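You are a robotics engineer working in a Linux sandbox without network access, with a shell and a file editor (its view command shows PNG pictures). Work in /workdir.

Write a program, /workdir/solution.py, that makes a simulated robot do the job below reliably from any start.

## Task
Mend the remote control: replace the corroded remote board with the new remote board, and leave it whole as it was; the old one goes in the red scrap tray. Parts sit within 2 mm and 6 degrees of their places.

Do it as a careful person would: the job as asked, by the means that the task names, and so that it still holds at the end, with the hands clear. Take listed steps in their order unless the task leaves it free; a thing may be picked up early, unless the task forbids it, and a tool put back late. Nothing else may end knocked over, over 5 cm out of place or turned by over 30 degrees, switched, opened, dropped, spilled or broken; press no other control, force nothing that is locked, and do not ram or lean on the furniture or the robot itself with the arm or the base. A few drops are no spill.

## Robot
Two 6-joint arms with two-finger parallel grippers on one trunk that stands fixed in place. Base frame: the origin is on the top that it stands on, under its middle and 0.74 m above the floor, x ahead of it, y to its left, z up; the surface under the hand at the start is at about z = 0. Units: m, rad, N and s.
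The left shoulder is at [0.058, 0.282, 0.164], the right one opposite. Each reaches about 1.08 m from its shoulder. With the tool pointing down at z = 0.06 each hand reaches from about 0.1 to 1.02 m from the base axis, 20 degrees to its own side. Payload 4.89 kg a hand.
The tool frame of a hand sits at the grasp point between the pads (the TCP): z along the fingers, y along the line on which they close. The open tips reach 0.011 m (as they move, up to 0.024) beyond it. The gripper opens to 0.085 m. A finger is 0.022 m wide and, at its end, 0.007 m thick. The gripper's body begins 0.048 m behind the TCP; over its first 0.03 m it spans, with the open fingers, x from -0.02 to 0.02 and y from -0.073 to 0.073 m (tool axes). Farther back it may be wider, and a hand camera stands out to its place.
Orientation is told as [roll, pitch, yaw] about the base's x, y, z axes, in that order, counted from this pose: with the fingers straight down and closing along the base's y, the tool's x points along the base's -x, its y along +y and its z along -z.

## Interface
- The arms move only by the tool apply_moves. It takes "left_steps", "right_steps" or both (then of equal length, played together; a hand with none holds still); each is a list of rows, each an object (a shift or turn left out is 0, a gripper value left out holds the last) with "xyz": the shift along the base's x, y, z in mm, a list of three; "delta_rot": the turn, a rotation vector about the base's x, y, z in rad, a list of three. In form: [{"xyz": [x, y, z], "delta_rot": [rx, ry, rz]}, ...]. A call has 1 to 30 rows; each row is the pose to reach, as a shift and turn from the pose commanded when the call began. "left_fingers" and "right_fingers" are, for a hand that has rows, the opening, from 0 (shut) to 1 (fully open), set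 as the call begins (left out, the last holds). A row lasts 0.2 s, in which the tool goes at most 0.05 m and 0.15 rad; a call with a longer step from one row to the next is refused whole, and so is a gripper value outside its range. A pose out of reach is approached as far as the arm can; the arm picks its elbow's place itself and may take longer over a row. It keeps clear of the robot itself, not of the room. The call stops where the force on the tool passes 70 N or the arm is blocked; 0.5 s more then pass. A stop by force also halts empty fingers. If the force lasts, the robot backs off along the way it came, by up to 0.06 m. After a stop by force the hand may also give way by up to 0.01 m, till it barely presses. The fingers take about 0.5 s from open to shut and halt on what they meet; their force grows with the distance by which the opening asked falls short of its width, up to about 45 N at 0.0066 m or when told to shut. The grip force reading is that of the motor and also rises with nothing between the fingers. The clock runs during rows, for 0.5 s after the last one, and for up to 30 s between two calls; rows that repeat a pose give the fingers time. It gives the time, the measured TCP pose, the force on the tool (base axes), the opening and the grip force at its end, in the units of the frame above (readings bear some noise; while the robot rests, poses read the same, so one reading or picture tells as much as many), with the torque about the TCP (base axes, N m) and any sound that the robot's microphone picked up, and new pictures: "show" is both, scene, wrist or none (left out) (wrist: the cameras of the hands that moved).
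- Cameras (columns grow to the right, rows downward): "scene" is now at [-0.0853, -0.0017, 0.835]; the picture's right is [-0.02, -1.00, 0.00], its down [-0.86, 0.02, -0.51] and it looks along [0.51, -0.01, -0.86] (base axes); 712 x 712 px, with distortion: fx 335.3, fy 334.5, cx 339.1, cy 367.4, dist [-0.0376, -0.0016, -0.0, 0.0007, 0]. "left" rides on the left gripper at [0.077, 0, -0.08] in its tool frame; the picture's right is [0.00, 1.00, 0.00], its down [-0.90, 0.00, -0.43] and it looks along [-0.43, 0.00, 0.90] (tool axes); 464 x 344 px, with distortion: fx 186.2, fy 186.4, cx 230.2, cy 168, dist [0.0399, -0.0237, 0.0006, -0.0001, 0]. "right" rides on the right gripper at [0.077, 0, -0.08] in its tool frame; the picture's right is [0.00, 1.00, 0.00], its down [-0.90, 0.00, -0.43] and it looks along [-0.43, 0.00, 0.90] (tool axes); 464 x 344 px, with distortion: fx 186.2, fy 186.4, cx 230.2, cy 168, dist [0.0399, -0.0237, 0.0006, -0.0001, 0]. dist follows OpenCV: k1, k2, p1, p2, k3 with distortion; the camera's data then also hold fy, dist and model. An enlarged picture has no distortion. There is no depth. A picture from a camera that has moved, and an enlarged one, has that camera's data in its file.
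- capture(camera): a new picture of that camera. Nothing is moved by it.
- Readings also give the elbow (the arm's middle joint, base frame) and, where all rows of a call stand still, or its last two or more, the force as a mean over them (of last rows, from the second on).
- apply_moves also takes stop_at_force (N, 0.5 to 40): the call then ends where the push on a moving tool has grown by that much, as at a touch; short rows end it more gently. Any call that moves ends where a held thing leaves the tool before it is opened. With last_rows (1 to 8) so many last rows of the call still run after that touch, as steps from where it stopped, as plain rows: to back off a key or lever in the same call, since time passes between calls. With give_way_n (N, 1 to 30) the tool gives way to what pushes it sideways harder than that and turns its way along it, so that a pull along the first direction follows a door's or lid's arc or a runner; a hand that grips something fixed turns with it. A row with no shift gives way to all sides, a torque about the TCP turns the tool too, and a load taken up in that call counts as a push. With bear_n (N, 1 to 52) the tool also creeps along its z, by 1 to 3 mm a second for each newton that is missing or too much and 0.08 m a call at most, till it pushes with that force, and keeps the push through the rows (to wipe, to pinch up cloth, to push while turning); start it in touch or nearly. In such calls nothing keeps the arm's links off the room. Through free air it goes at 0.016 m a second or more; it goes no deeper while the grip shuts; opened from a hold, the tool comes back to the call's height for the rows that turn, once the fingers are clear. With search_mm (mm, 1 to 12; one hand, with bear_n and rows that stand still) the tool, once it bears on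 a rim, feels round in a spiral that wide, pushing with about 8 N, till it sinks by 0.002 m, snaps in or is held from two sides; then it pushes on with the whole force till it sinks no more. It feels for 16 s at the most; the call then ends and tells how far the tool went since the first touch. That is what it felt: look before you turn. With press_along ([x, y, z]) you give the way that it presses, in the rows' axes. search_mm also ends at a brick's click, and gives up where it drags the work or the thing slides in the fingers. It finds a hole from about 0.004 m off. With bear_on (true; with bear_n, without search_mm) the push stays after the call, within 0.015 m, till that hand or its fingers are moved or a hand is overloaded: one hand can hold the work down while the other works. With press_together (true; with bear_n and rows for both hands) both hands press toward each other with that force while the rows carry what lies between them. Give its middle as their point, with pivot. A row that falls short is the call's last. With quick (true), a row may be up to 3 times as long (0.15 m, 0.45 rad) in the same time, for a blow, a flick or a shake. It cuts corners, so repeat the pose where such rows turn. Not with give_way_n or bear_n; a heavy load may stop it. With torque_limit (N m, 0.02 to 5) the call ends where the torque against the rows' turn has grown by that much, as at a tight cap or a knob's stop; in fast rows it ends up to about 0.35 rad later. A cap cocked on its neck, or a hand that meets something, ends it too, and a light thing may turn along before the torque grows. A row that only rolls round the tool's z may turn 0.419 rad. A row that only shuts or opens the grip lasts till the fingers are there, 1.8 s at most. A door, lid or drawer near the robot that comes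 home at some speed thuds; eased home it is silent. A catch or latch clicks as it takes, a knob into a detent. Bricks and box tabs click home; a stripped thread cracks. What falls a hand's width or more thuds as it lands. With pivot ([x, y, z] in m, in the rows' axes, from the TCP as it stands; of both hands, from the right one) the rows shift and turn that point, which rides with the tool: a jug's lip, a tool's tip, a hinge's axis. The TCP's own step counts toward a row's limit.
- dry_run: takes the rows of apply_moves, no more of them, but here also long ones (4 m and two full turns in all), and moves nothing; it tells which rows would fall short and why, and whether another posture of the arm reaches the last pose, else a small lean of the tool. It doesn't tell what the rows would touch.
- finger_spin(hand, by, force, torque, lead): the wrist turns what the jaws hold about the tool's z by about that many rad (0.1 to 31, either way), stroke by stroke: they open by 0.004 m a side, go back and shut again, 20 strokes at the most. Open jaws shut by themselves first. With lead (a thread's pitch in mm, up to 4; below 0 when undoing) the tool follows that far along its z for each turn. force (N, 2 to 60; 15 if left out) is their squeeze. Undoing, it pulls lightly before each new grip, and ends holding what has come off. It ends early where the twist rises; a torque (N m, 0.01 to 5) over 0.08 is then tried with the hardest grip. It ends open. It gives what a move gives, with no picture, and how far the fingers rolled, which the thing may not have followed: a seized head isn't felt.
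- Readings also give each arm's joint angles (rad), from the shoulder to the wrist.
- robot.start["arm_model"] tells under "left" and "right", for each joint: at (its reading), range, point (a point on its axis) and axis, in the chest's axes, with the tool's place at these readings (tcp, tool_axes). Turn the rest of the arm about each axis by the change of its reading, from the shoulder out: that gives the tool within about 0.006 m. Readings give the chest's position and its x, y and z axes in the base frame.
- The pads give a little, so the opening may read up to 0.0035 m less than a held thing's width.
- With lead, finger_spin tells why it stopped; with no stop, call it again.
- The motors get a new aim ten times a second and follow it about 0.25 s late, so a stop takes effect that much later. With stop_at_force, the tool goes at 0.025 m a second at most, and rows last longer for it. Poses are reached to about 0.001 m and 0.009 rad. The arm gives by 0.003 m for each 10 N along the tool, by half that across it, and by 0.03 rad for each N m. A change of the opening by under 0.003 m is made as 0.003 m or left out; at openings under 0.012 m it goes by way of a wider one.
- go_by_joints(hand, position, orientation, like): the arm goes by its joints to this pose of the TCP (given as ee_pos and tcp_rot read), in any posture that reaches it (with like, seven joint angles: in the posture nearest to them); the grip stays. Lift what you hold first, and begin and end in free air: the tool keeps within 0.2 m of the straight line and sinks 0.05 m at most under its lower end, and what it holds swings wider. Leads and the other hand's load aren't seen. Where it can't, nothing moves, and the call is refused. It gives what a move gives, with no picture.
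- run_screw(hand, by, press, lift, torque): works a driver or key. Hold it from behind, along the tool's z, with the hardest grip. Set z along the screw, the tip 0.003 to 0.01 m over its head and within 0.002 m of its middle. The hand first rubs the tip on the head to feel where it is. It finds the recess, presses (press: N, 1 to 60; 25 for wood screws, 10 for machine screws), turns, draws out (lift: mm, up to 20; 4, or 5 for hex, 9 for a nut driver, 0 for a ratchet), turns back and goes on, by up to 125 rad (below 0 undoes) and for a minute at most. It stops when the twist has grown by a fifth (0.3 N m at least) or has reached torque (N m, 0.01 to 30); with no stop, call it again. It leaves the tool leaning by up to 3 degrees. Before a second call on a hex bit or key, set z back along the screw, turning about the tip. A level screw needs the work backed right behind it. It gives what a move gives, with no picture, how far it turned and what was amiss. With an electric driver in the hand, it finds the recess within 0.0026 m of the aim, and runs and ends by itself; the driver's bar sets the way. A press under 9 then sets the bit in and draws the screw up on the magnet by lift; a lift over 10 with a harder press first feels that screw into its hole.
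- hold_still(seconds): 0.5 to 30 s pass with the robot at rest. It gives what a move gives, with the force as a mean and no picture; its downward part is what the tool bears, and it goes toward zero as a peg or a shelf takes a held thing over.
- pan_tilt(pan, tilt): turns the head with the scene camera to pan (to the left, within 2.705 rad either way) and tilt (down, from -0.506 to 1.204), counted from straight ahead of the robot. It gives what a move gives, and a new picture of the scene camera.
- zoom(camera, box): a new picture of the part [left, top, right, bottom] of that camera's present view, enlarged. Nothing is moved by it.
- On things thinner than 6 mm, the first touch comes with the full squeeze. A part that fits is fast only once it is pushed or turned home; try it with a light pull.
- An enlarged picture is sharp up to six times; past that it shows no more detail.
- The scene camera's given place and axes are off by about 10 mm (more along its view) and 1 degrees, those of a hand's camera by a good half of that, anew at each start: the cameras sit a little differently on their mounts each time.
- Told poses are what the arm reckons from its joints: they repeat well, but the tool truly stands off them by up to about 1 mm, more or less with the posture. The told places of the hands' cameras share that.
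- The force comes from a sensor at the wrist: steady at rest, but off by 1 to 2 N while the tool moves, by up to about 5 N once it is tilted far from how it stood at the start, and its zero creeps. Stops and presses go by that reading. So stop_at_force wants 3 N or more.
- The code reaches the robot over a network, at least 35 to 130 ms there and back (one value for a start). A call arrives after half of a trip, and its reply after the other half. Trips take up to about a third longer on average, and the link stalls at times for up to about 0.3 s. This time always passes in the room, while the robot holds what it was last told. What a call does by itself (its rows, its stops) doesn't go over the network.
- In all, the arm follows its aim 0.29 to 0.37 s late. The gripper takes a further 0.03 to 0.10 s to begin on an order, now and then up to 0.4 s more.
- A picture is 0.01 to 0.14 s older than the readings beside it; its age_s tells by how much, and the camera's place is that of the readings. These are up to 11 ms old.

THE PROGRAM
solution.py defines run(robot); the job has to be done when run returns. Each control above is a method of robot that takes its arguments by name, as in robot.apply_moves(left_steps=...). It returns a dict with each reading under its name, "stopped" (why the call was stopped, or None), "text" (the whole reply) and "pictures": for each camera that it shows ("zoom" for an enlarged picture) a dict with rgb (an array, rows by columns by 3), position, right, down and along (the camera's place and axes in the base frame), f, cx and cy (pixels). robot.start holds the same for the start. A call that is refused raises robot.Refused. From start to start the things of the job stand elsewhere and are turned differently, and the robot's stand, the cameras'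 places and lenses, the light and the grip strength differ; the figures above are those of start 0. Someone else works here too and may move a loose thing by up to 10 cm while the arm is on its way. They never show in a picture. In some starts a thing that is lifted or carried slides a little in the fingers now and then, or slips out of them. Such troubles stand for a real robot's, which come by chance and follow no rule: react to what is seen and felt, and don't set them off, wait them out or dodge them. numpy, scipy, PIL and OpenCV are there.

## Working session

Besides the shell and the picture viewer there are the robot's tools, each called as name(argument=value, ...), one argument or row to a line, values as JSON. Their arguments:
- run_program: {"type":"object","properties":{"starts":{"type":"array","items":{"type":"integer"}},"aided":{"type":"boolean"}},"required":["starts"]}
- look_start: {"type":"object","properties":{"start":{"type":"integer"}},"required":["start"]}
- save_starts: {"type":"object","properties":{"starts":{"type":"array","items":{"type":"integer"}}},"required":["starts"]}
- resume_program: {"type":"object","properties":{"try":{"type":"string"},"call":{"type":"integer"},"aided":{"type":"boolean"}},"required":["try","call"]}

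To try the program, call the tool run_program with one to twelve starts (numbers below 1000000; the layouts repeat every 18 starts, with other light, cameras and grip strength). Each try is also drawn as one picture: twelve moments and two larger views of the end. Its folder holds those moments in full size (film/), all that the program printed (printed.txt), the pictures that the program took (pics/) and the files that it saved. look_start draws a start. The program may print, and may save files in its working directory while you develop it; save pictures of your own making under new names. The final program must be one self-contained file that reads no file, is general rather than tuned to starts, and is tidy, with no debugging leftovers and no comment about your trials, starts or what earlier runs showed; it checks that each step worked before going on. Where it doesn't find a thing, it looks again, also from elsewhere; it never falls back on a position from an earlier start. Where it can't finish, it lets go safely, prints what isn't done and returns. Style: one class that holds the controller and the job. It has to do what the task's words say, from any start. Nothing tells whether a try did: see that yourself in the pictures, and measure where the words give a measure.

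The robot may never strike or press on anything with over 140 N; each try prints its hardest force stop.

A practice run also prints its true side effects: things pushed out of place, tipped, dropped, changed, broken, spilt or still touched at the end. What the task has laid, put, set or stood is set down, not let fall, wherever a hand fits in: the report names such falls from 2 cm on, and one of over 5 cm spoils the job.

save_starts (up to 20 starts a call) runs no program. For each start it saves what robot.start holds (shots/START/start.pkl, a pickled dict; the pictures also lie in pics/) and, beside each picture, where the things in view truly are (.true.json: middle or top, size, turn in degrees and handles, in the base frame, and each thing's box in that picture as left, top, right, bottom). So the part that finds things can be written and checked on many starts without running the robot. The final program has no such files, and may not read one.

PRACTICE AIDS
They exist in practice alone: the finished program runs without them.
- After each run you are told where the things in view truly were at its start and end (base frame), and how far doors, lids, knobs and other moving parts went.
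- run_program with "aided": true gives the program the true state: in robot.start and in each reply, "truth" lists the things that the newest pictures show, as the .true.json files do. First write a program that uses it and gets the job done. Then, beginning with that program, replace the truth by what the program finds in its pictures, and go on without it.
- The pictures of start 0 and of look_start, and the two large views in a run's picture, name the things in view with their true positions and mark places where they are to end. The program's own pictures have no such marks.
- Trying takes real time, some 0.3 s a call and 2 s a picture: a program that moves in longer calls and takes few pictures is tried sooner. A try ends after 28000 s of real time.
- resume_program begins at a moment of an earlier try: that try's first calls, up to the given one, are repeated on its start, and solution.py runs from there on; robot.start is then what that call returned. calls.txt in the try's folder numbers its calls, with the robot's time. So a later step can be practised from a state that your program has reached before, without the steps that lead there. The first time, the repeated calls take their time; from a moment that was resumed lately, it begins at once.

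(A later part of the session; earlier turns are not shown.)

```bash
cd /workdir; sed -n 420,800p dev/main.py
```

```text
            self.locate(rest)
            place = self.places[rest] @ on_rest
        return place

    def touch_face_plate(self, remote, doubt=9 * MM):
        """Rest the fingertips on the plate's margins, and tell their height."""
        opening = SIZE["keypad"][1]
        top = self.tool_at(self.raised(remote, SEAT["face plate"] + SIZE["face plate"][2]), opening)
        self.travel(self.raised(top, doubt + 7 * MM), opening=opening)
        self.approach(self.hand, self.raised(top, doubt))
        if not self.feel(self.raised(top, -doubt - 6 * MM)):
            raise InterruptedError("the fingers did not meet the face plate")
        return self.tool(self.hand)[2, 3] - self.tip_reach(self.opening(self.hand))

    # ------------------------------------------------------------------ moving

    def side(self):
        return 1 if self.hand == "left" else -1

    def tool(self, hand):
        turn = Rotation.from_euler("xyz", self.reply[f"{hand}_tcp_rot"]).as_rotvec()
        return self.pose(self.reply[f"{hand}_ee_pos"], turn) @ FINGERS_DOWN

    def opening(self, hand):
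        return self.reply[f"{hand}_gripper_width"]

    def held_pose(self):
        return self.tool(self.hand) @ self.in_hand

    def lift_since(self, start):
        return self.tool(self.hand)[2, 3] - start[2, 3]

    @staticmethod
    def tip_reach(opening):
        """How far the fingertips stand out past the TCP; they swing on links as they close."""
        return np.sqrt(0.057 ** 2 - (opening / 2 - 0.006) ** 2) - 0.033

    def tool_at(self, place, opening):
        """The tool pose that has the fingertips at a place, closing along its y."""
        return place @ self.pose((0, 0, self.tip_reach(opening))) @ FINGERS_DOWN

    def tool_for(self, place):
        """The tool pose that brings the held part to a place."""
        return place @ inv(self.in_hand)

    def command(self, hand, goal, speed, settle=1, **options):
        """Send a hand straight to a pose; tells why it stopped, if it did.

        Rows count from the pose last commanded, which no reading tells, so it is kept track of here.
        """
        start = self.aims[hand]
        shift = goal[:3, 3] - start[:3, 3]
        turn = Rotation.from_matrix(goal[:3, :3] @ start[:3, :3].T).as_rotvec()
        count = int(max(norm(shift), 0.3 * norm(turn)) / (0.2 * speed)) + 1
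        done = np.r_[np.arange(count + 1) / count, np.ones(settle)]
        for first in range(0, len(done) - 1, 30):
            options[f"{hand}_steps"] = [
                {"xyz": (shift * part / MM).tolist(), "delta_rot": (turn * part).tolist()}
                for part in done[first + 1:first + 31] - done[first]]
            self.reply = self.robot.apply_moves(**options)
            self.sounds += [word.strip(",.;") for line in self.reply["text"].splitlines()
                            if line.startswith("heard") for word in line.split()[1:]]
            if self.reply["stopped"]:
                break
        stop, tool = self.reply["stopped"] or "", self.tool(hand)
        error = self.vector(inv(goal) @ tool)
        if "row's line" in stop and norm(shift) > MM:
            part = (tool - start)[:3, 3] @ shift / (shift @ shift)
            self.aims[hand] = self.pose(start[:3, 3] + part * shift, part * turn)
            self.aims[hand][:3, :3] = self.aims[hand][:3, :3] @ start[:3, :3]
        elif stop or norm(error[:3]) > 1.5 * MM:
            self.aims[hand] = tool
        else:
            self.aims[hand] = self.nudged(goal, error * (0.3 if norm(shift) > 0.02 else 0))
        return stop

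    def met_on_way(self, hand, goal, speed, **options):
        """Move, watching over the load; tells whether the hand was stopped by something in its way."""
        for _ in range(4):
            stop = self.command(hand, goal, speed, **options)
            if self.held and hand == self.hand:
                self.check_grip()
            if "left the tool" not in stop:
                break
        return bool(stop)

    def move(self, hand, goal, speed=0.18, **options):
        if self.met_on_way(hand, goal, speed, **options):
            raise InterruptedError(self.reply["stopped"])

    def stay(self, hand, rows=1, **options):
        self.command(hand, self.aims[hand], 1, rows - 1, **options)

    @staticmethod
    def fingers(hand, opening):
        return {f"{hand}_fingers": min(opening / FULL_OPENING, 1)}

    def set_fingers(self, hand, opening):
        for _ in range(3):
            self.stay(hand, 4, **self.fingers(hand, opening))
            if not self.reply["stopped"]:
                break
        return self.opening(hand)

    def feel(self, goal, speed=0.004):
        """Creep toward a pose; tells whether something was touched on the way."""
        return self.met_on_way(self.hand, goal, speed, stop_at_force=4)

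    def approach(self, hand, goal):
        """Go slowly to a pose close to things, then ease out what the joints' dead band leaves."""
        unloaded = np.array(self.reply[f"{hand}_force"])
        self.move(hand, goal, 0.015, stop_at_force=7)
        for _ in range(4):
            if norm(self.reply[f"{hand}_force"] - unloaded) > 4:
                raise InterruptedError("the hand met something on its way")
            error = (self.tool(hand) - goal)[:3, 3]
            if np.abs(error).max() < 0.45 * MM:
                return
            self.aims[hand] = self.pose(0.5 * error * min(1, 3 * MM / norm(error))) @ self.aims[hand]
            self.move(hand, goal)
        if norm(error) > 3 * MM:
            raise InterruptedError("the hand cannot reach there")

    def lowest_point(self, tool):
        points = [self.apply(tool, (0, 0, self.tip_reach(0)))]
        if self.held:
            points += list(self.apply(tool @ self.in_hand, self.corners(self.held)))
        return min(point[2] for point in points)

    def clear(self, tool):
        """The tool pose, raised if need be till the fingers and their load pass over everything."""
        height = self.floor + (CARRY_HEIGHT if self.held else LOOK_HEIGHT) - 3 * MM
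        return self.raised(tool, max(0, height - self.lowest_point(tool)))

    def rise(self):
        for _ in range(3):
            aim = self.aims[self.hand]
            if self.clear(aim)[2, 3] - self.tool(self.hand)[2, 3] < 2 * MM:
                break
            self.met_on_way(self.hand, self.clear(aim), 0.04)

    def travel(self, goal, opening=None):
        self.rise()
        above = self.clear(goal)
        speed = 0.18
        if self.held:
            speed = 0.04 if self.tips_on(self.in_hand)[2] > GRIP[self.held].tips + 3 * MM else 0.1
        self.move(self.hand, above, speed, **({} if opening is None else self.fingers(self.hand, opening)))
        if above[2, 3] > goal[2, 3] + MM:
            self.move(self.hand, goal, 0.025, stop_at_force=7)

    def carry(self, place):
        self.travel(self.tool_for(place))

    def park(self, hand):
        """Take a hand up and out to its own side, clear of the work and of the head's view."""
        goal = self.pose((0.5, 0.42 if hand == "left" else -0.45, 0.34)) @ FINGERS_DOWN
        aim = self.aims[hand]
        if aim[2, 3] < 0.32:
            self.move(hand, self.raised(aim, min(0.34 - aim[2, 3], 0.15)))
        self.move(hand, goal)

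    # ------------------------------------------------------------------ looking

    def calibrate(self):
        """Work out how the camera sits on the hand from views of the new board, then feel the height."""
        self.mount, self.calibrated = np.eye(4), False
        self.locate("new board")
        board, sights = self.level(self.places["new board"]), []
        for x, y, z, turn in ((30, 0, 45, 0), (20, 45, 65, 0.5), (-5, 35, 45, 1.5), (30, -50, 50, 0)):
            place = board @ self.pose(np.array([x, y * self.side(), z]) * MM, (0, 0, turn * self.side()))
            self.travel(self.tool_at(place, FULL_OPENING))
            view = self.look()
            if not self.track("new board", view):
                raise InterruptedError("the new board is no longer where it was")
            sights.append((view, self.match(self.shapes["new board"], self.places["new board"], view, 2)))

        def mount(x):
            along_tool = inv(view.told)[:3, :3] @ view.tool[:3, :3]
            return self.pose(along_tool @ (x[0], x[1], 0), x[2:5])

        def misfit(x):
            return np.concatenate([
                self.misfit(found, self.nudged(board, x[5:]), seen, seen.told @ mount(x))
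                for seen, found in sights])

        best = least_squares(misfit, np.zeros(11), loss="soft_l1", f_scale=0.3, x_scale=0.001)
        if np.percentile(np.abs(best.fun), 80) > 0.6:
            raise InterruptedError("the views of the new board disagree")
        self.mount, self.calibrated = mount(best.x), True
        self.places["new board"] = self.nudged(board, best.x[5:])
        self.measure_height()

    def measure_height(self):
        self.locate("remote", LOOSE)
        seen = self.places["remote"][2, 3]
        top = self.touch_face_plate(self.level(self.places["remote"]), doubt=26 * MM)
        self.rise()
        self.floor = top - SEAT["face plate"] - SIZE["face plate"][2]
        view = self.look()
        view.pose = self.raised(view.pose, self.floor - seen)
        self.mount = inv(view.told) @ view.pose
        for name in ("remote", "new board"):
            self.places[name] = self.raised(self.places[name], self.floor - seen)
        if not self.refine("remote", view, LOOSE):
            raise InterruptedError("the remote is no longer where it was")

    def centre_camera(self):
        """The held face plate lies midway between the fingers, which tells the camera's sideways error."""
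        view = self.look()
        if view.shows_hold:
            error = view.tool[:3, 1] * self.in_hand[1, 3]
            self.mount = inv(view.told) @ self.pose(-error) @ view.pose
            self.in_hand[1, 3] = 0

    def look(self):
        """A picture from the working hand; a held part's pose in the hand is measured anew in it."""
        self.stay(self.hand, show="wrist")
        view = self.view_of(self.reply["pictures"][self.hand], self.mount)
        view.tool, opening = self.tool(self.hand), self.opening(self.hand)
        half, tip = opening / 2, self.tip_reach(opening)
        for side in (np.array([1, 1, 1]), np.array([1, -1, 1])):
            view.boxes += [(view.tool, side * low, side * high) for low, high in (
                ((-0.012, half - 0.001, tip - 0.04), (0.012, half + 0.009, tip + 0.001)),
                ((-0.014, half, tip - 0.06), (0.014, half + 0.027, tip - 0.024)),
                ((-0.02, 0.7 * half, -0.075), (0.02, 0.073, tip - 0.04)))]
        view.boxes.append((view.tool, (-0.038, -0.04, -0.075), (0.02, 0.04, -0.048)))
        if self.held:
            view.shows_hold = self.measure_hold(view)
            corner = SIZE[self.held] * (0.5, 0.5, 1) + (MM, MM, 0)
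            view.boxes.append((self.held_pose(), corner * (-1, -1, 0), corner))
        return view

    def measure_hold(self, view):
        """Measure the held part's pose in the hand; tells whether its edges stood out well enough."""
        self.check_grip()
        shape, guess = self.shapes[self.held], self.held_pose()
        shapes, found = [shape], []
        if self.held == "keypad":
            # It is squashed evenly, and the fingers have either its sheet or its outer keys.
            shapes = [SimpleNamespace(**{**vars(shape), "points": shape.points * (1, squash, 1)})
                      for squash in self.opening(self.hand) / np.array([GRIP["keypad"].width, KEYS_WIDTH])]
        for shape in shapes:
            hits = self.find(shape, guess, view, (0.025, 0.002), [0], LOOSE)
            found += hits + self.find_leaning(shape, hits, view, (0.025, 0.002), [0])
        for place, quality in sorted(found, key=lambda hit: 10 * norm((hit[0] - guess)[:3, 3]) - hit[1]):
            hold = inv(view.tool) @ place
            _, aside, up = self.tips_on(hold)
            between_fingers = abs(aside) < 4 * MM and up < max(shape.points[..., 2].max(), 4 * MM)
            if quality > 0.55 and between_fingers and abs(hold[1, 2]) < 0.2:
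                self.in_hand = hold
                return True
        return False

    def locate(self, name, freedom=None):
        """Find a thing with the hand's camera; if it has gone, search for it first. Gives the view."""
        for attempt in range(5):
            place = self.on_floor(self.places[name])
            if self.held:
                toward = np.sign(self.apply(inv(place), self.places["job board"][:3, 3])[1]) or 1
                beside = (SIZE[self.kind(name)][1] / 2 + 0.042) * toward * (-1) ** attempt
                self.carry(place @ self.pose((0.008, beside, CARRY_HEIGHT)))
            else:
                height = LOOK_HEIGHT + 0.02 * (attempt + (not self.calibrated))
                self.travel(self.tool_at(place @ self.pose((0.02, 0, height)), FULL_OPENING), FULL_OPENING)
            view = self.look()
            if self.track(name, view, freedom):
                return view
            if not self.search(name, view, self.places[name]) and attempt >= bool(self.held):
                self.search_from_above(name)
        raise RuntimeError(f"cannot find the {name}")

    def heading(self):
        return self.pose(turn=(0, 0, -self.side() * 1.2))

    def search_from_above(self, name):
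        """Search the whole work zone, with the better camera first. Gives the view."""
        sources = [self.head_overviews] if self.held else [self.head_overviews, self.hand_overviews]
        for overviews in sources[::-1] if self.calibrated else sources:
            for view in overviews():
                if self.search(name, view):
                    return view
        raise RuntimeError(f"cannot find the {name}")

    def hand_overviews(self):
        for y in (0.0, 0.2, -0.2):
            self.travel(self.pose((0.3, y, 0.32)) @ FINGERS_DOWN, FULL_OPENING)
            yield self.look()

    def head_overviews(self):
        """Enlarged pictures of the work zone, with the head turned a little further for each."""
        x0, x1, y0, y1 = WORK_ZONE
        if self.held is None:
            self.park(self.hand)
        for pan, aside in ((0.0, -0.2), (0.25, 0.2), (-0.25, 0.0)):
            if self.held:
                self.carry(self.places["job board"] @ self.pose((aside, 0, CARRY_HEIGHT)))
            self.reply = self.robot.pan_tilt(pan=pan, tilt=1.1)
            whole = self.view_of(self.reply["pictures"]["scene"])
            pixels = self.project(whole, np.array([(x, y, 0) for x in (x0, x1) for y in (y0, y1)]))
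            box = np.clip(np.r_[pixels.min(0), pixels.max(0)], 0, min(whole.image.shape[:2]))
            yield self.view_of(self.robot.zoom(camera="scene", box=box.astype(int).tolist())["pictures"]["zoom"])

    def heights(self, name):
        """The heights at which a thing may lie."""
        levels = (0, SIZE["rest"][2], SEAT["new board"], SIZE["body"][2]) if name in GRIP else (0,)
        return [self.floor + level for level in levels]

    def search(self, name, view, near=None):
        """Look for a thing in any position, around a place or in the whole work zone."""
        x0, x1, y0, y1 = WORK_ZONE
        middle, span = ((x0 + x1) / 2, (y0 + y1) / 2), ((x1 - x0) / 2, (y1 - y0) / 2)
        if near is not None:
            middle, span = near[:2, 3], (0.13, 0.13)
        kind = self.kind(name)
        cell = 5 * MM if kind == "job board" else 2 * MM
        half = np.pi if kind == "remote" else np.pi / 2
        turns = np.arange(-half, half, 4 * cell / SIZE[kind][0]) + self.yaw(self.places.get(name, np.eye(4)))
        heights = self.heights(name) if near is not None else [np.mean(self.heights(name))]
        found = [hit for z in heights
                 for hit in self.find(self.shapes[kind], self.pose((*middle, z)), view, span, turns, LOOSE, cell, 6)]
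        return self.accept(name, found + self.find_fallen(name, found, view), 0.55)

    def track(self, name, view, freedom=None):
        """Find a thing within a few centimetres of where it is thought to be."""
        if freedom is None:
            freedom = LOOSE if name in GRIP else STANDING
        guess, found = self.level(self.places[name]), []
        own = [] if freedom is STANDING else [guess[2, 3]]
        for z in own + self.heights(name):
            guess[2, 3] = z
            found += self.find(self.shapes[self.kind(name)], guess, view, (0.03, 0.03),
                               np.arange(-3, 4) * 0.025, freedom)
            if max(quality for _, quality in found) > 0.8:
                break
        return self.accept(name, found + self.find_fallen(name, found, view), 0.6)

    def find_fallen(self, name, found, view):
        """More fits of a loose part, which may have come to lean on something."""
        if name not in GRIP:
            return []
        return self.find_leaning(self.shapes[name], found, view, (0.012, 0.012), [-0.04, 0, 0.04])

    def find_leaning(self, shape, found, view, span, turns):
        """Where no fit so far is good, more fits that begin from the best one, tipped this way and that."""
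        guess, quality = max(found, key=lambda hit: hit[1])
        if quality > 0.8:
            return []
        tips = [(roll, 0) for roll in (0.2, -0.2, 0.5, -0.5)] + [(0, pitch) for pitch in (0.1, -0.1, 0.25, -0.25)]
        return [(place, quality - 0.04) for tip in tips for place, quality in self.find(
            shape, guess @ self.pose(turn=(*tip, 0)), view, span, turns, LEANING, count=2)]

    def refine(self, name, view, freedom):
        """Measure a thing afresh that should not have moved; fails if it has."""
        known = self.places[name]
        found = self.find(self.shapes[name], known, view, (0.018, 0.004), [0], freedom)
        return bool(found) and norm((found[0][0] - known)[:3, 3]) < 3 * MM and self.accept(name, found, 0.45)

    def accept(self, name, found, needed):
        place, quality = max(found, key=lambda hit: hit[1], default=(None, 0))
        if quality < needed:
            return False
        self.places[name] = place if name in ("remote", "body", "keypad") else self.facing(place, self.heading())
        return True

    # ------------------------------------------------------------------ fitting edges to pictures

    @staticmethod
    def view_of(picture, mount=np.eye(4)):
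        told = np.eye(4)
        axes = np.column_stack([picture["right"], picture["down"], picture["along"]])
        told[:3, :3], told[:3, 3] = Rotation.from_matrix(axes).as_matrix(), picture["position"]
        return SimpleNamespace(
            told=told, pose=told @ mount, boxes=[], dist=picture.get("dist", np.zeros(5)),
            focal=np.array([picture["f"], picture.get("fy", picture["f"])]),
            centre=np.array([picture["cx"], picture["cy"]]),
            image=cv2.GaussianBlur(picture["rgb"].astype(np.float32), (0, 0), 0.7))

    @staticmethod
    def project(view, points, camera=None):
        camera = view.pose if camera is None else camera
```

```bash
cd /workdir; sed -n 800,1200p dev/main.py; diff dev/main_v2.py dev/main.py
```

```text
        camera = view.pose if camera is None else camera
        local = (points - camera[:3, 3]) @ camera[:3, :3]
        x, y = (local[..., i] / np.maximum(local[..., 2], MM) for i in (0, 1))
        k1, k2, p1, p2, k3 = view.dist
        r2 = np.minimum(x * x + y * y, 3.0)
        gain = 1 + r2 * (k1 + r2 * (k2 + r2 * k3))
        bent = np.stack([x * gain + 2 * p1 * x * y + p2 * (r2 + 2 * x * x),
                         y * gain + 2 * p2 * x * y + p1 * (r2 + 2 * y * y)], -1)
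        return bent * view.focal + view.centre

    @staticmethod
    def sample(image, pixels):
        return cv2.remap(image, pixels.astype(np.float32), None, cv2.INTER_LINEAR,
                         borderMode=cv2.BORDER_REPLICATE)

    def visible(self, view, points, pixels):
        """Which points lie in the picture and behind neither the gripper nor its load."""
        seen = ((pixels > 3) & (pixels < np.array(view.image.shape[1::-1]) - 4)).all(-1)
        for frame, low, high in view.boxes:
            eye = self.apply(inv(frame), view.pose[:3, 3])
            ray = self.apply(inv(frame), points) - eye + 1e-9
            a, b = (low - eye) / ray, (high - eye) / ray
            enter, leave = np.minimum(a, b).max(-1), np.maximum(a, b).min(-1)
            seen &= (enter > leave) | (enter > 1) | (leave < 0)
        return seen

    def silhouette(self, shape, place, view):
        """Of the levels of each edge sample, the one that lies outermost as the camera sees it."""
        eye = self.apply(inv(place), view.pose[:3, 3])
        outward = np.cross(np.cross((0, 0, 1), shape.normals), shape.points[:, 0] - eye)
        outward *= np.sign((outward * shape.normals).sum(1))[:, None]
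        level = np.einsum("nkj,nj->nk", shape.points, outward).argmax(1)
        return shape.points[np.arange(len(level)), level]

    def match(self, shape, place, view, reach):
        """For each edge sample, the likeliest edge in the picture within so many pixels across it."""
        points = self.silhouette(shape, place, view)
        pixels, along, out = (self.project(view, self.apply(place, points + 1e-4 * step))
                              for step in (0, np.cross((0, 0, 1), shape.normals), shape.normals))
        along = (along - pixels) / (norm(along - pixels, axis=1, keepdims=True) + 1e-12)
        across = along[:, ::-1] * (1, -1)
        across *= np.sign((across * (out - pixels)).sum(1))[:, None]
        steps = np.arange(-reach - 1.5, reach + 1.6, 0.5)
        line = pixels[:, None] + across[:, None] * steps[:, None]
        colours = np.mean([self.sample(view.image, line + k * along[:, None]) for k in (-1, 0, 1)], 0)
        profile = np.einsum("nsj,nj->ns", colours, shape.cues)
        slope = profile[:, 4:] - profile[:, :-4]
        before, here, after, steps = slope[:, :-2], slope[:, 1:-1], slope[:, 2:], steps[3:-3]
        contrast = here / (colours[:, 3:-3].max(2) + 12)
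        merit = np.minimum(contrast, 0.6) * np.exp(-0.5 * (steps / (0.8 * reach)) ** 2)
        merit *= (here >= before) & (here > after) & (contrast > 0.07)
        best = np.arange(len(points)), merit.argmax(1)
        offset = steps[best[1]] + 0.25 * ((before - after) / np.minimum(before - 2 * here + after, -1e-6))[best]
        seen = self.visible(view, self.apply(place, points), pixels)
        hit = seen & (merit[best] > 0)
        close = np.abs(offset) < np.clip(((out - pixels) * across).sum(1) * 11, 1.5, 2.4)
        return SimpleNamespace(
            points=points[hit], across=across[hit], pixels=(pixels + across * offset[:, None])[hit],
            weights=np.minimum(contrast[best] / 0.25, 1)[hit], seen=seen, close=hit & close)

    def misfit(self, found, place, view, camera=None):
        pixels = self.project(view, self.apply(place, found.points), camera)
        return ((pixels - found.pixels) * found.across).sum(1)

    def fit(self, shape, guess, view, freedom):
        """Pull a model on to the picture's edges. Gives its pose and the share of edges that agree."""
        place = guess
        for reach in (6, 4, 3, 2, 2, 2):
            found = self.match(shape, place, view, reach)
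            for _ in range(3):
                error = self.misfit(found, place, view)
                slopes = np.array([(self.misfit(found, self.nudged(place, step), view) - error) / 1e-5
                                   for step in np.eye(6) * 1e-5])
                weighted = slopes * found.weights / (1 + (4 * error / reach) ** 2) ** 2
                strayed = self.vector(inv(guess) @ place)
                place = self.nudged(place, -np.linalg.solve(
                    weighted @ slopes.T + np.diag(freedom ** -2), weighted @ error + strayed / freedom ** 2))
        found = self.match(shape, place, view, 2.5)
        shares = [found.close[group].sum() / max(found.seen[group].sum(), 0.25 * group.sum()) for group in shape.groups]
        return place, 0.5 * (min(shares) + np.mean(shares))

    def find(self, shape, around, view, span, turns, freedom, cell=MM, count=3):
        """Slide and turn a model in the plane of a pose, and fit it where it agrees best."""
        height = shape.points[:, 0, 2].mean()
        margin = int(norm(shape.points[..., :2], axis=-1).max() / cell * 1.25) + 2
        nx, ny = (int(half / cell) for half in span)
        x, y = np.meshgrid(*(np.arange(-n - margin, n + margin + 1) * cell for n in (nx, ny)))
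        plane = self.apply(around, np.dstack([x, y, np.full_like(x, height)]))
        pixels = self.project(view, plane)
        flat = cv2.GaussianBlur(self.sample(view.image, pixels), (0, 0), 0.8)
        slopes = np.array(np.gradient(flat, axis=(1, 0))) / (flat.max(2, keepdims=True) + 12)
        slopes *= self.visible(view, plane, pixels)[..., None]
        fields = {}
        for cue in map(tuple, np.unique(shape.cues, axis=0)):
            slope = slopes @ np.float32(cue)
            fields[cue] = slope / np.sqrt((slope ** 2).sum(0) + 0.04 ** 2)
        eye = self.apply(inv(around), view.pose[:3, 3])
        some = np.linspace(0, len(shape.cues) - 1, min(len(shape.cues), 130)).astype(int)
        best = np.full((2 * ny + 1, 2 * nx + 1), -np.inf, np.float32)
        best_turn = np.zeros_like(best)
        for turn in turns:
            turned = self.pose(turn=(0, 0, turn))
            rays = self.apply(turned, self.silhouette(shape, around @ turned, view)[some]) - eye
            cells = (eye + rays * (height - eye[2]) / rays[:, 2:])[:, :2] / cell + margin
            cells = np.clip(np.round(cells).astype(int), 0, 2 * margin)
            normals = np.float32(self.apply(turned, shape.normals[some]))
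            score = np.zeros_like(best)
            for (i, j), normal, cue in zip(cells, normals, shape.cues[some]):
                window = fields[tuple(cue)][:, j:j + 2 * ny + 1, i:i + 2 * nx + 1]
                score += normal[0] * window[0] + normal[1] * window[1]
            best_turn[score > best] = turn
            best = np.maximum(best, score)
        peaks = np.argwhere(best >= cv2.dilate(best, np.ones((7, 7))))
        peaks = peaks[np.argsort(-best[tuple(peaks.T)])][:count]
        guesses = [around @ self.pose(((i - nx) * cell, (j - ny) * cell, 0), (0, 0, best_turn[j, i]))
                   for j, i in peaks]
        return sorted((self.fit(shape, guess, view, freedom) for guess in guesses), key=lambda hit: -hit[1])

    # ------------------------------------------------------------------ models of the things (mm)

    @staticmethod
    def contour(cue, size, levels, counts, radius=0.0, centre=(0, 0), outer=True):
        """Edge samples round a rounded rectangle, at levels given as (height, inset).

        counts tells how many lie on each end, on each side and on each corner.
        """
        half = np.array(size) / 2 - radius
        samples = []
        for quarter in range(4):
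            angle = quarter * np.pi / 2
            normal = np.array([np.cos(angle), np.sin(angle)])
            out, along = normal * half, normal[::-1] * (-1, 1) * half
            count = counts[quarter % 2]
            samples += [(out + along * ((2 * k + 1) / count - 1), normal) for k in range(count)]
            arc = [angle + (k + 0.5) / counts[2] * np.pi / 2 for k in range(counts[2])]
            samples += [(out + along, np.array([np.cos(a), np.sin(a)])) for a in arc]
        return [([(*(centre + point + normal * (radius - inset)), z) for z, inset in (levels * 4)[:4]],
                 (*normal, 0), CUES[cue], outer) for point, normal in samples]

    def build_shapes(self):
        contour = self.contour
        grid = [(14.5 * i, 12.5 * j) for i in range(-3, 4) for j in (-1, 0, 1)]

        def pattern(cue, size, z):
            return [s for centre in grid for s in contour(cue, size, [(z, 0)], (2, 2, 0), 0, centre, False)]

        def pin_holes(z):
            return [s for x in (-57.5, 57.5)
                    for s in contour("hole", (3.6, 3.6), [(z, 0)], (0, 0, 2), 1.8, (x, 0))]

        def keys(low, top):
            colours = {"red": grid[2], "green": grid[-3], "yellow": grid[-2], "blue": grid[-1]}
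            return [s for cue, centre in colours.items() for s in contour(
                cue, (6.7, 6.4), [(top - 2, 0), (low, 0), (top, 2)], (2, 2, 0), 1.5, centre, False)]

        def rim(z):
            return contour("pale", (142.8, 50), [(z + 11.9, 0), (z + 9, 0)], (12, 40, 3), 5.6)

        def board(name, pads):
            return contour(name, (130, 38), [(1.6, 0)], (12, 36, 0), 2) + pattern(pads, (8.15, 7.45), 1.7)

        shell = contour("black", (184.6, 50), [(13, 0), (1.2, 0), (0, 1.2)], (16, 55, 3), 6.3, (20, 0))
        cover = contour("black", (39.3, 50), [(22.5, 0), (25.6, 1.3), (27, 4.5), (1.2, 0)], (10, 8, 2), 6.3, (92.6, 0))
        wall = contour("hole", (176.2, 36), [(13, 0)], (12, 0, 0), 0, (20, 0))
        shell = [s for s in shell + wall if s[0][0][0] < 60]
        cover = [s for s in cover if s[0][0][0] > 82]
        shapes = {
            "job board": contour("blue", (600, 240), [(0, 0)], (20, 45, 0), 12),
            "scrap tray": contour("red", (170, 85), [(17.5, 0), (0, 2)], (14, 28, 3), 8),
            "rest": contour("black", (100, 20), [(7, 0), (8, 1), (1, 0)], (8, 24, 0), 1.5),
            "body": shell + cover,
            "remote": rim(13) + cover + keys(24.9, 30),
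            "face plate": rim(0) + pattern("hole", (8.7, 8), 11.9),
            "keypad": contour("pale", (130, 38.1), [(2, 0), (0, 0)], (12, 36, 0), 1.5) + pin_holes(2) + keys(2, 10),
            "old board": board("old board", "pad on brown"),
            "new board": board("new board", "pad on green")}
        for name, samples in shapes.items():
            points, normals, cues, outer = map(np.array, zip(*samples))
            ends = np.abs(normals[:, 0]) > 0.3
            groups = [group for group in (outer & ends, outer & ~ends, ~outer) if group.any()]
            shapes[name] = SimpleNamespace(points=points * MM, normals=normals, cues=cues, groups=groups)
        return shapes

    # ------------------------------------------------------------------ geometry

    @staticmethod
    def kind(name):
        return "rest" if name.startswith("rest") else name

    @staticmethod
    def pose(shift=(0, 0, 0), turn=(0, 0, 0)):
        matrix = np.eye(4)
        matrix[:3, :3], matrix[:3, 3] = Rotation.from_rotvec(turn).as_matrix(), shift
        return matrix

    @staticmethod
    def vector(place):
        return np.r_[place[:3, 3], Rotation.from_matrix(place[:3, :3]).as_rotvec()]

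    @staticmethod
    def apply(place, points):
        return np.asarray(points) @ place[:3, :3].T + place[:3, 3]

    def nudged(self, place, step):
        return place @ self.pose(step[:3], step[3:])

    def raised(self, place, height):
        return self.pose((0, 0, height)) @ place

    @staticmethod
    def yaw(place):
        return np.arctan2(place[1, 0], place[0, 0])

    def level(self, place):
        return self.pose(place[:3, 3], (0, 0, self.yaw(place)))

    def on_floor(self, place):
        return self.raised(self.level(place), self.floor - place[2, 3])

    def facing(self, place, other):
        """A symmetric thing's pose, turned half round if it then points more nearly like another."""
        return place if place[:3, 0] @ other[:3, 0] >= 0 else place @ self.pose(turn=(0, 0, np.pi))

    @staticmethod
    def corners(name):
        return np.array([SIZE[name] * (x, y, 0) for x in (-0.5, 0.5) for y in (-0.5, 0.5)])

    @staticmethod
    def grid(length, width):
        return np.array([(x * length, y * width, 0) for x in np.linspace(-0.5, 0.5, 15)
                         for y in np.linspace(-0.5, 0.5, 7)])

    def footprint(self, name):
        return self.apply(self.places[name], self.grid(*SIZE[name][:2]))

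    def relief(self, points, without):
        """The height of what is known to lie under each point, one thing left out."""
        top = self.floor - JOB_BOARD_THICKNESS * (self.distance_to("job board", points) > 4 * MM)
        for name in set(self.places) - {without, "job board"}:
            place, outside = self.places[name], self.distance_to(name, points)
            local = self.apply(inv(place), points)
            local[:, 2] = SIZE[self.kind(name)][2]
            if name == "scrap tray":
                local[outside < -6 * MM, 2] = TRAY_FLOOR
            if name == "body":
                local[local[:, 0] < SIZE["face plate"][0] / 2, 2] = SEAT["face plate"]
            top = np.where(outside < 0, np.maximum(top, self.apply(place, local)[:, 2]), top)
        return top

    def distance_to(self, name, points):
        """How far points lie outside a thing's outline, seen from above; below 0 inside it."""
        middle = (BODY_MIDDLE if name in ("remote", "body") else 0, 0)
        local = self.apply(inv(self.level(self.places[name])), points)[:, :2] - middle
        return (np.abs(local) - SIZE[self.kind(name)][:2] / 2).max(1)


def run(robot):
    RemoteMender(robot).mend()
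42c42
<             "face plate": (50, 3.5, 40, 0), "keypad": (31.4, 2.5, 13.5, 7.25),
---
>             "face plate": (50, 3.5, 40, 0), "keypad": (38, -3, 19, 7.25),
44a45
> KEYS_WIDTH = 31.4 * MM
212a214,216
>         if name == "keypad":
>             # The fingertips under the squashed sheet come down on the board first.
>             seat = self.raised(seat, max(0, -self.tips_on(self.in_hand)[2]))
286c290,295
<         if GRIP[part].tips < 0 and tips > -2 * MM:
---
>         if part == "keypad" and seated:
>             # The board under it is just as wide: close over the board's edges, then go down on to it.
>             self.approach(self.hand, self.raised(grip, 1.0 * MM - tips))
>             self.set_fingers(self.hand, 34 * MM)
>             self.feel(self.raised(self.aims[self.hand], -3 * MM))
>         elif GRIP[part].tips < 0 and tips > -2 * MM:
292c301
<         if part == "keypad" and seated:
---
>         if part == "keypad" and self.set_fingers(self.hand, 28 * MM) < 34 * MM:
294,296c303,305
<             self.set_fingers(self.hand, 24.5 * MM)
<             self.command(self.hand, self.raised(grip, 7 * MM), 0.02)
<         if self.set_fingers(self.hand, GRIP[part].squeeze) > width + 2.5 * MM or not self.gripping():
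---
>             self.command(self.hand, self.raised(self.tool(self.hand), 7 * MM), 0.02)
>         widest = 30 * MM if part == "keypad" else width + 2.5 * MM
>         if self.set_fingers(self.hand, GRIP[part].squeeze) > widest or not self.gripping():
650c659
<             # It is squashed evenly, by more where the fingers also catch its sheet.
---
>             # It is squashed evenly, and the fingers have either its sheet or its outer keys.
652c661
<                       for squash in self.opening(self.hand) / GRIP["keypad"].width * np.array([1, 0.9])]
---
>                       for squash in self.opening(self.hand) / np.array([GRIP["keypad"].width, KEYS_WIDTH])]
```

```bash
cd /workdir; cat dev/dbg.py; cat dev/stress.py; cat dev/pl.py; cat dev/st.py; cat dev/lg.sh dev/f.sh; cat dev/drops.py
```

```text
# ======================= debug wrapper =======================
np.set_printoptions(suppress=True, linewidth=200)
import builtins
LOG = open("log.txt", "w", buffering=1)


def print(*a):
    builtins.print(*a, file=LOG)
    if str(a[0]).startswith(("Trying", "Stopped", "The remote is", "The hands")):
        builtins.print(str(a[0])[:110])


TN = {"remote": "remote body", "body": "remote body", "face plate": "face plate", "keypad": "rubber keypad",
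      "old board": "corroded remote board", "new board": "new remote board", "scrap tray": "scrap tray", "job board": "job board"}


class Spy:
    def __init__(self, robot):
        self._r = robot
        self.start = robot.start
        self.Refused = robot.Refused
        self.n = 0
        self.truth = {t["name"]: t for t in robot.start.get("truth", [])}
        self.tt = {k: 0 for k in self.truth}

    def __getattr__(self, name):
        f = getattr(self._r, name)

        def call(**kw):
            rep = f(**kw)
            self.n += 1
            for t in rep.get("truth", None) or []:
                self.truth[t["name"]] = t
                self.tt[t["name"]] = self.n
            if kw.get("show"):
                self.last_shown, self.shown_n = rep, self.n
            extra = [l for l in rep["text"].split("\n") if l.startswith("heard") or l.startswith("stopped")]
            if name == "apply_moves":
                h = "left" if "left_steps" in kw else "right"
                opts = {k: (round(float(v), 3) if isinstance(v, float) else v) for k, v in kw.items() if "steps" not in k}
                print(f"  #{self.n} {rep['time_s']:.0f}s {h[0]} n{len(kw[h + '_steps'])} {rep[h + '_ee_pos']} {rep[h + '_tcp_rot']} F{rep[h + '_force']} w{rep[h + '_gripper_width']} g{rep[h + '_grip_force']} {opts or ''} {[e[:70] for e in extra] or ''}")
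            else:
                print(f"  #{self.n} {name} {extra or ''}")
            return rep
        return call


class Dbg(RemoteMender):
    def err(self, name, place):
        t = self.robot.truth.get(TN.get(name, ""))
        v = self.vector(place)
        txt = f"{name} at {np.round(v[:3] * 1000, 1)} yaw {np.degrees(np.arctan2(place[1, 0], place[0, 0])):.1f} tilt {np.degrees(np.arccos(min(1, place[2, 2]))):.1f}"
        if t and "centre" in t:
            c = self.apply(place, (BODY_MIDDLE if name in ("remote", "body") else 0, 0, 0))
            e = (c[:2] - t["centre"][:2]) * 1000
            dy = (np.degrees(np.arctan2(place[1, 0], place[0, 0])) - t["yaw"] + 45) % 90 - 45
            txt += f" | ERR xy {np.round(e, 1)} z {(c[2] - t['foot_top_z'][0]) * 1000:.1f} yaw {dy:.1f} (tilt {t['tilt']}, age {self.robot.n - self.robot.tt[t['name']]})"
        return txt

    def accept(self, name, found, needed):
        ok = super().accept(name, found, needed)
        if not needed:
            return ok
        qs = [round(float(q), 2) for _, q in found][:4]
        print(" ACCEPT" if ok else " REJECT", qs, self.err(name, self.places[name] if ok else max(found, key=lambda h: h[1])[0]) if found else name)
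        return ok

    def measure_hold(self, view):
        name = self.held
        ok = super().measure_hold(view)
        print(" HOLD" if ok else " NOHOLD", np.round(self.vector(self.in_hand @ FINGERS_DOWN) * 1000, 1), self.err(name, self.held_pose()))
        return ok

    def look(self, *a, **k):
        import pickle, copy
        state = copy.deepcopy({k: getattr(self, k) for k in ("places", "held", "in_hand", "mount", "floor", "hand", "aims", "calibrated")})
        try:
            return super().look(*a, **k)
        finally:
            rep = self.robot.last_shown
            pickle.dump((state, rep, dict(self.robot.truth)), open(f"look{self.robot.shown_n:03d}.pkl", "wb"))

    def persist(self, what, step):
        print("=====", what)
        super().persist(what, step)
        if what.startswith("calib"):
            print(" MOUNT", np.round(self.vector(self.mount) * 1000, 1), "floor", round(self.floor * 1000, 2))
            for n, p in self.places.items():
                print("   ", self.err(n, p))


def run(robot):
    Dbg(Spy(robot)).mend()

def run(robot):
    m = Dbg(Spy(robot))
    try:
        m.persist("find", m.survey)
        m.persist("calibrate", m.calibrate)
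        m.persist("map", m.map_surroundings)
        m.persist("plate", lambda: m.set_aside("face plate"))
        for k in range(3):
            m.persist(f"OUT", lambda: m.set_aside("keypad"))
            m.persist(f"IN", lambda: m.fit_part("keypad"))
    except RuntimeError as e:
        print("Stopped", e)
s=open('/workdir/dev/main.py').read()
def rep(a,b,n=1):
    global s
    assert s.count(a)==n,(a,s.count(a))
    s=s.replace(a,b)
def between(a,b,new):
    global s
    assert s.count(a)==1,(a,s.count(a))
    i=s.index(a); j=s.index(b,i); s=s[:i]+new+s[j:]
def done():
    open('/workdir/dev/main.py','w').write(s)
    open('/workdir/solution.py','w').write(s+open('/workdir/dev/dbg.py').read())
    compile(s,'main','exec')
import re,glob,sys
for d in sorted(glob.glob(f'/workdir/runs/{int(sys.argv[1]):03d}_start*')):
    out=[]
    for l in open(d+'/log.txt'):
        if l.startswith('====='): out.append('\n  '+l.split()[1]+':')
        m=re.match(r'  #(\d+)',l)
        if m: n=m.group(1); w=re.search(r" w0\.0(\d+) g(-?[\d.]+)",l) or globals().get("w")
        m=re.match(r' (NO)?HOLD \[([^]]*)\] keypad',l)
        if m:
            v=m.group(2).split(); out.append(f"{'NO' if m.group(1) else ''}{float(v[2]):.0f}/{float(v[4]):.0f}/g{float(w.group(2)):.0f}")
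        if l.startswith('Trying') or l.startswith('Stopped'): out.append(f'[#{n} {l.split(":")[-1].strip()[4:22]}]')
    print(d[-7:],' '.join(out).replace('\n  find: \n  calibrate: \n  plate:','').replace('\n  IN',' | IN')[:1400])
#!/bin/bash
# condensed log: lg.sh RUN START [width]
d=/workdir/runs/$(printf %03d $1)_start$2; f=$d/log.txt; [ -f $f ] || f=$d/printed.txt
awk '/^  #/{n=$1; if ($0 ~ /heard|stopped/ && $0 !~ /stop_at_force.: 4/) print substr($0,1,230); next}{print n, $0}' $f | sed -e 's/ at \[[^]]*\] yaw [-0-9.]*//' -e 's/, age [0-9]*//' -e 's/  */ /g' -e 's/stopped in row//' -e 's/ (left hand): the force on the tool changed.*//' | cut -c1-${3:-170}
#!/bin/bash
# f.sh RUN START A B [width]
awk -v a=$3 -v b=$4 '/^  #/{n=substr($1,2)+0} n>=a&&n<=b' /workdir/runs/$(printf %03d $1)_start$2/log.txt | sed -e 's/ at \[\([^]]*\)\]/ \1/' -e 's/  */ /g' -e 's/ (left hand)//' -e "s/'//g" -e 's/stop_at_force/saf/' -e 's/, age [0-9]*//' -e 's/the force on the tool changed.*/F/' -e 's/stopped in row/row/' -e 's/; the comm.*//' -e 's/, / /g'| cut -c1-${5:-170}
import re,glob,sys,numpy as np
tot={}
for r in sys.argv[1:]:
  for d in sorted(glob.glob(f'/workdir/runs/{int(r):03d}_start*')):
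    prev=None; held=None; t0=None; ph=''
    for l in open(d+'/log.txt'):
        if l.startswith('====='): ph=l[6:-1][:14]
        m=re.match(r' (?:NO)?HOLD \[([^]]*)\] ([a-z ]+) at',l)
        if m: held=m.group(2); hz=m.group(1).split()
        m=re.match(r'  #(\d+) (\d+)s l n(\d+) \[([^]]*)\] \[([^]]*)\] F\[[^]]*\] w(\S+) g(\S+)',l)
        if not m: continue
        cur=dict(n=int(m[1]),t=int(m[2]),rows=int(m[3]),p=np.array(eval(m[4])),r=np.array(eval(m[5])),w=float(m[6]),g=float(m[7]))
        if cur['g']>5 and t0 is None: t0=cur['t']
        if 'left the tool' in l and cur['w']<prev['w']-0.003:
            row=re.search(r'row (\d+)',l)[1]
            print(d[-11:],ph,'#',cur['n'],held,'after',cur['t']-(t0 or 0),'s row',row,'/',cur['rows'],'d',np.round((cur['p']-prev['p'])*1000).astype(int),'dyaw',round(cur['r'][2]-prev['r'][2],2),'w',prev['w'],'g',prev['g'],'z',hz[2],hz[3],hz[4])
        if cur['g']<2 and t0 is not None:
            k=tot.setdefault(held,[0,0]); k[0]+=1; k[1]+=cur['t']-t0; t0=None
        prev=cur
print(tot)
```

```bash
cd /workdir; grep -n "keypad" runs/043_start34/log.txt | head -30 | cut -c1-220
```

```text
101:===== take the keypad out
106: ACCEPT [1.0, 0.24, 0.2] keypad at [303.4 131.4  27.2] yaw -61.9 tilt 0.5 | ERR xy [ 0.4 -0.6] z 0.2 yaw 0.1 (tilt 0, age 0)
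112: ACCEPT [0.92, 0.32, 0.21] keypad at [303.4 131.3  27.2] yaw -61.9 tilt 0.6 | ERR xy [ 0.4 -0.7] z 0.2 yaw 0.1 (tilt 0, age 0)
119: HOLD [ 8.6  0.7 27.1 -7.2  6.9  9. ] keypad at [303.  132.6  44.8] yaw -62.3 tilt 0.4 | ERR xy [-0.   0.6] z 1.8 yaw -0.3 (tilt 0, age 0)
122: HOLD [  7.1  -0.1  29.1  -6.9 -11.5  -9.7] keypad at [ 247.4 -150.9   46. ] yaw -90.3 tilt 1.2 | ERR xy [-0.6 -1.9] z -0.0 yaw 0.7 (tilt 0, age 0)
127: HOLD [  6.8   0.1  29.2  -7.7 -13.4   2.5] keypad at [ 197.6 -141.3   39.2] yaw -92.2 tilt 0.3 | ERR xy [-0.4 -2.3] z 0.2 yaw -0.2 (tilt 1, age 0)
136: ACCEPT [0.97, 0.23, 0.18] keypad at [ 197.4 -140.6   15.3] yaw -91.7 tilt 0.3 | ERR xy [ 0.4 -1.6] z 0.3 yaw 0.3 (tilt 0, age 0)
219:===== fit the keypad
229: ACCEPT [0.97, 0.22, 0.21] keypad at [ 197.5 -140.8   15.6] yaw -91.7 tilt 0.2 | ERR xy [ 0.5 -1.8] z 0.6 yaw 0.3 (tilt 0, age 0)
235: ACCEPT [0.94, 0.24, 0.2] keypad at [ 197.3 -140.7   15.5] yaw -91.7 tilt 0.5 | ERR xy [ 0.3 -1.7] z 0.5 yaw 0.3 (tilt 0, age 0)
241: HOLD [  7.2   0.   27.1  -3.9 -12.9   1.4] keypad at [ 197.9 -140.8   43.3] yaw -91.7 tilt 0.7 | ERR xy [-0.1 -1.8] z 0.3 yaw 0.3 (tilt 0, age 0)
245: HOLD [ 7.6  0.1 27.2 -5.9 -8.5  1.3] keypad at [314.2 111.   48.2] yaw -62.1 tilt 0.6 | ERR xy [ 0.2 -1. ] z 2.2 yaw -0.1 (tilt 1, age 0)
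250: HOLD [  7.7  -0.1  27.   -9.2 -13.6   1. ] keypad at [303.7 130.5  44.1] yaw -62.1 tilt 0.5 | ERR xy [ 0.7 -0.5] z 1.1 yaw -0.1 (tilt 0, age 0)
262: ACCEPT [0.99, 0.24, 0.21] keypad at [303.9 130.7  27.3] yaw -61.9 tilt 0.6 | ERR xy [ 0.9 -1.3] z 0.3 yaw 0.1 (tilt 0, age 0)
```

```bash
cd /workdir; dev/f.sh 43 34 112 136 150; for s in 22 28 34 35 36 37 38 39 40 41 42 43; do grep "fingers': 0.287" runs/043_start$s/log.txt | head -1 | sed 's/.* w0/w0/' | cut -c1-16; done | tr '\n' ' '; python dev/drops.py 43 44 45 46
```

```text
 #112 201s l n2 [0.3038 0.1318 0.0797] [0.005 0.0 -1.082] F[0.3 -0.1 0.1] w0.0461 g0.1 {left_fingers: 0.539} 
 #113 203s l n4 [0.3035 0.1316 0.0666] [-0.002 0.005 -1.073] F[0.5 0.1 0.5] w0.0461 g0.0 {saf: 7} 
 #114 204s l n5 [0.3037 0.1314 0.0557] [0.0 0.003 -1.075] F[0.2 0.4 0.5] w0.0461 g0.1 {saf: 7} 
 #115 206s l n1 [0.3037 0.1314 0.0558] [0.0 0.003 -1.075] F[0.1 0.1 0.6] w0.0461 g0.1 {show: wrist} 
 ACCEPT [0.87 0.28 0.27] old board 303.3 131.6 25. yaw -61.8 tilt 0.6 | ERR xy [ 0.3 -0.4] z 0.0 yaw 0.2 (tilt 0)
 #116 207s l n5 [0.3035 0.1316 0.0442] [0.0 0.003 -1.075] F[-0.3 0.6 0.2] w0.0461 g0.1 {saf: 7} 
 #117 209s l n4 [0.3035 0.1316 0.0443] [0.0 0.005 -1.075] F[0.1 0.1 0.3] w0.0382 g17.5 {left_fingers: 0.399} 
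 #118 211s l n5 [0.3035 0.1314 0.0689] [0.0 0.005 -1.075] F[0.2 0.1 -0.4] w0.0382 g17.4 
 #119 212s l n1 [0.3035 0.1314 0.069] [0.0 0.005 -1.075] F[0.4 0.3 -0.5] w0.0382 g16.9 {show: wrist} 
 HOLD [ 0.2 -0.3 19.7 -8.9 -11.8 -2.4] old board 303.1 131.5 49.3 yaw -61.5 tilt 0.6 | ERR xy [ 0.1 -1.5] z -0.7 yaw 0.5 (tilt 0)
 #120 216s l n17 [0.2988 0.1919 0.0684] [-0.007 0.007 -0.019] F[0.6 -0.3 -0.3] w0.0382 g17.0 
 #121 217s l n1 [0.2988 0.1918 0.0684] [-0.007 0.007 -0.019] F[0.3 -0.6 0.1] w0.0382 g16.8 {show: wrist} 
 HOLD [ 0.7 -0.3 19.8 -9.2 -13.1 0.9] old board 298. 191.4 48.6 yaw -1.1 tilt 0.4 | ERR xy [-0. -0.6] z -0.4 yaw -0.1 (tilt 0)
 ACCEPT [0.91 0.35 0.21] scrap tray 292.2 277.7 7.4 yaw -1.2 tilt 0.0 | ERR xy [ 0.2 -0.3] z 0.4 yaw 0.8 (tilt 0)
 #122 220s l n6 [0.2936 0.2782 0.0686] [-0.01 0.014 -0.021] F[0.0 -0.8 -0.1] w0.0382 g17.1 
 #123 222s l n4 [0.2933 0.2783 0.0558] [-0.01 0.014 -0.021] F[0.3 -0.1 -0.1] w0.0382 g16.9 {saf: 7} 
 #124 222s l n1 [0.2933 0.2783 0.0558] [-0.01 0.014 -0.021] F[0.0 0.0 0.3] w0.0382 g17.4 {show: wrist} 
 HOLD [ 0.7 -0.4 20.3 3.4 4. 2.6] old board 292.3 277.7 35.5 yaw -1.4 tilt 1.3 | ERR xy [ 0.3 -0.3] z 0.5 yaw -0.4 (tilt 1)
 #125 225s l n7 [0.2931 0.2779 0.038] [-0.004 -0.003 -0.019] F[0.3 0.3 0.1] w0.0382 g17.4 {saf: 7} 
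 #126 227s l n13 [0.293 0.278 0.0341] [-0.002 -0.003 -0.019] F[0.0 0.1 1.4] w0.0382 g16.9 {saf: 4} [row 8: F
 #127 229s l n4 [0.293 0.2778 0.0341] [0.007 -0.003 -0.019] F[0.4 0.1 0.4] w0.0461 g0.1 {left_fingers: 0.539} 
 #128 231s l n7 [0.2925 0.2779 0.08] [0.007 -0.003 -0.019] F[0.4 -0.1 0.4] w0.0461 g0.0 
 #129 232s l n2 [0.3124 0.2769 0.0797] [-0.002 0.0 -0.019] F[-0.5 0.2 0.1] w0.085 g0.1 {left_fingers: 1.0} 
 #130 234s l n4 [0.3125 0.2769 0.0704] [-0.002 0.0 -0.019] F[0.0 0.1 0.4] w0.085 g0.1 {saf: 7} 
 #131 235s l n1 [0.3125 0.2769 0.0704] [-0.002 0.0 -0.019] F[0.0 0.2 0.8] w0.085 g0.1 {show: wrist} 
 ACCEPT [0.8 0.26 0.24] old board 292. 277.7 10.4 yaw -1.2 tilt 0.3 | ERR xy [-0. -0.3] z -0.6 yaw -0.2 (tilt 0)
 ACCEPT [1.0 0.24 0.23] scrap tray 292.4 277.8 7.2 yaw -1.5 tilt 0.0 | ERR xy [ 0.4 -0.2] z 0.2 yaw 0.5 (tilt 0)
===== fit the new board
 #132 237s l n3 [0.3125 0.277 0.0797] [-0.002 0.0 -0.019] F[0.0 -0.1 0.0] w0.085 g0.1 
 #133 239s l n10 [0.3124 0.1132 0.08] [0.002 0.002 -1.08] F[-0.1 0.2 0.3] w0.085 g0.0 {left_fingers: 1.0} 
 #134 241s l n4 [0.3127 0.1134 0.0704] [0.002 0.002 -1.079] F[0.3 0.1 0.4] w0.085 g0.1 {saf: 7} 
 #135 242s l n1 [0.3127 0.1134 0.0704] [0.002 0.002 -1.079] F[0.1 0.1 0.3] w0.085 g0.0 {show: wrist} 
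 ACCEPT [1.0 0.44 0.38] body 303.5 131.5 7.3 yaw -61.9 tilt 0.0 | ERR xy [ 0.9 -1.1] z 0.3 yaw 0.1 (tilt 0)
 #136 243s l n3 [0.3127 0.1135 0.0798] [0.002 0.002 -1.079] F[0.0 0.0 -0.2] w0.085 g0.1 
w0.0252 g2.3 {'l w0.0253 g2.8 {'l w0.0252 g2.5 {'l w0.0248 g2.9 {'l w0.0249 g3.2 {'l w0.0248 g3.5 {'l w0.0257 g2.8 {'l w0.0261 g2.8 {'l w0.0252 g2.5 {'l w0.0241 g4.0 {'l w0.0241 g3.1 {'l w0.0245 g3.5 {'l 043_start37 take the keypa # 90 keypad after 7 s row 14 / 16 d [ -53 -253    2] dyaw 0.52 w 0.0168 g 34.8 z 28.6 -10.1 -14.9
043_start43 fit the keypad # 189 keypad after 11 s row 3 / 3 d [13 20 -1] dyaw -0.0 w 0.017 g 30.0 z 27.6 -0.4 -14.1Traceback (most recent call last):
  File "/workdir/dev/drops.py", line 6, in <module>
    for l in open(d+'/log.txt'):
             ~~~~^^^^^^^^^^^^^^
FileNotFoundError: [Errno 2] No such file or directory: '/workdir/runs/044_start2/log.txt'
```

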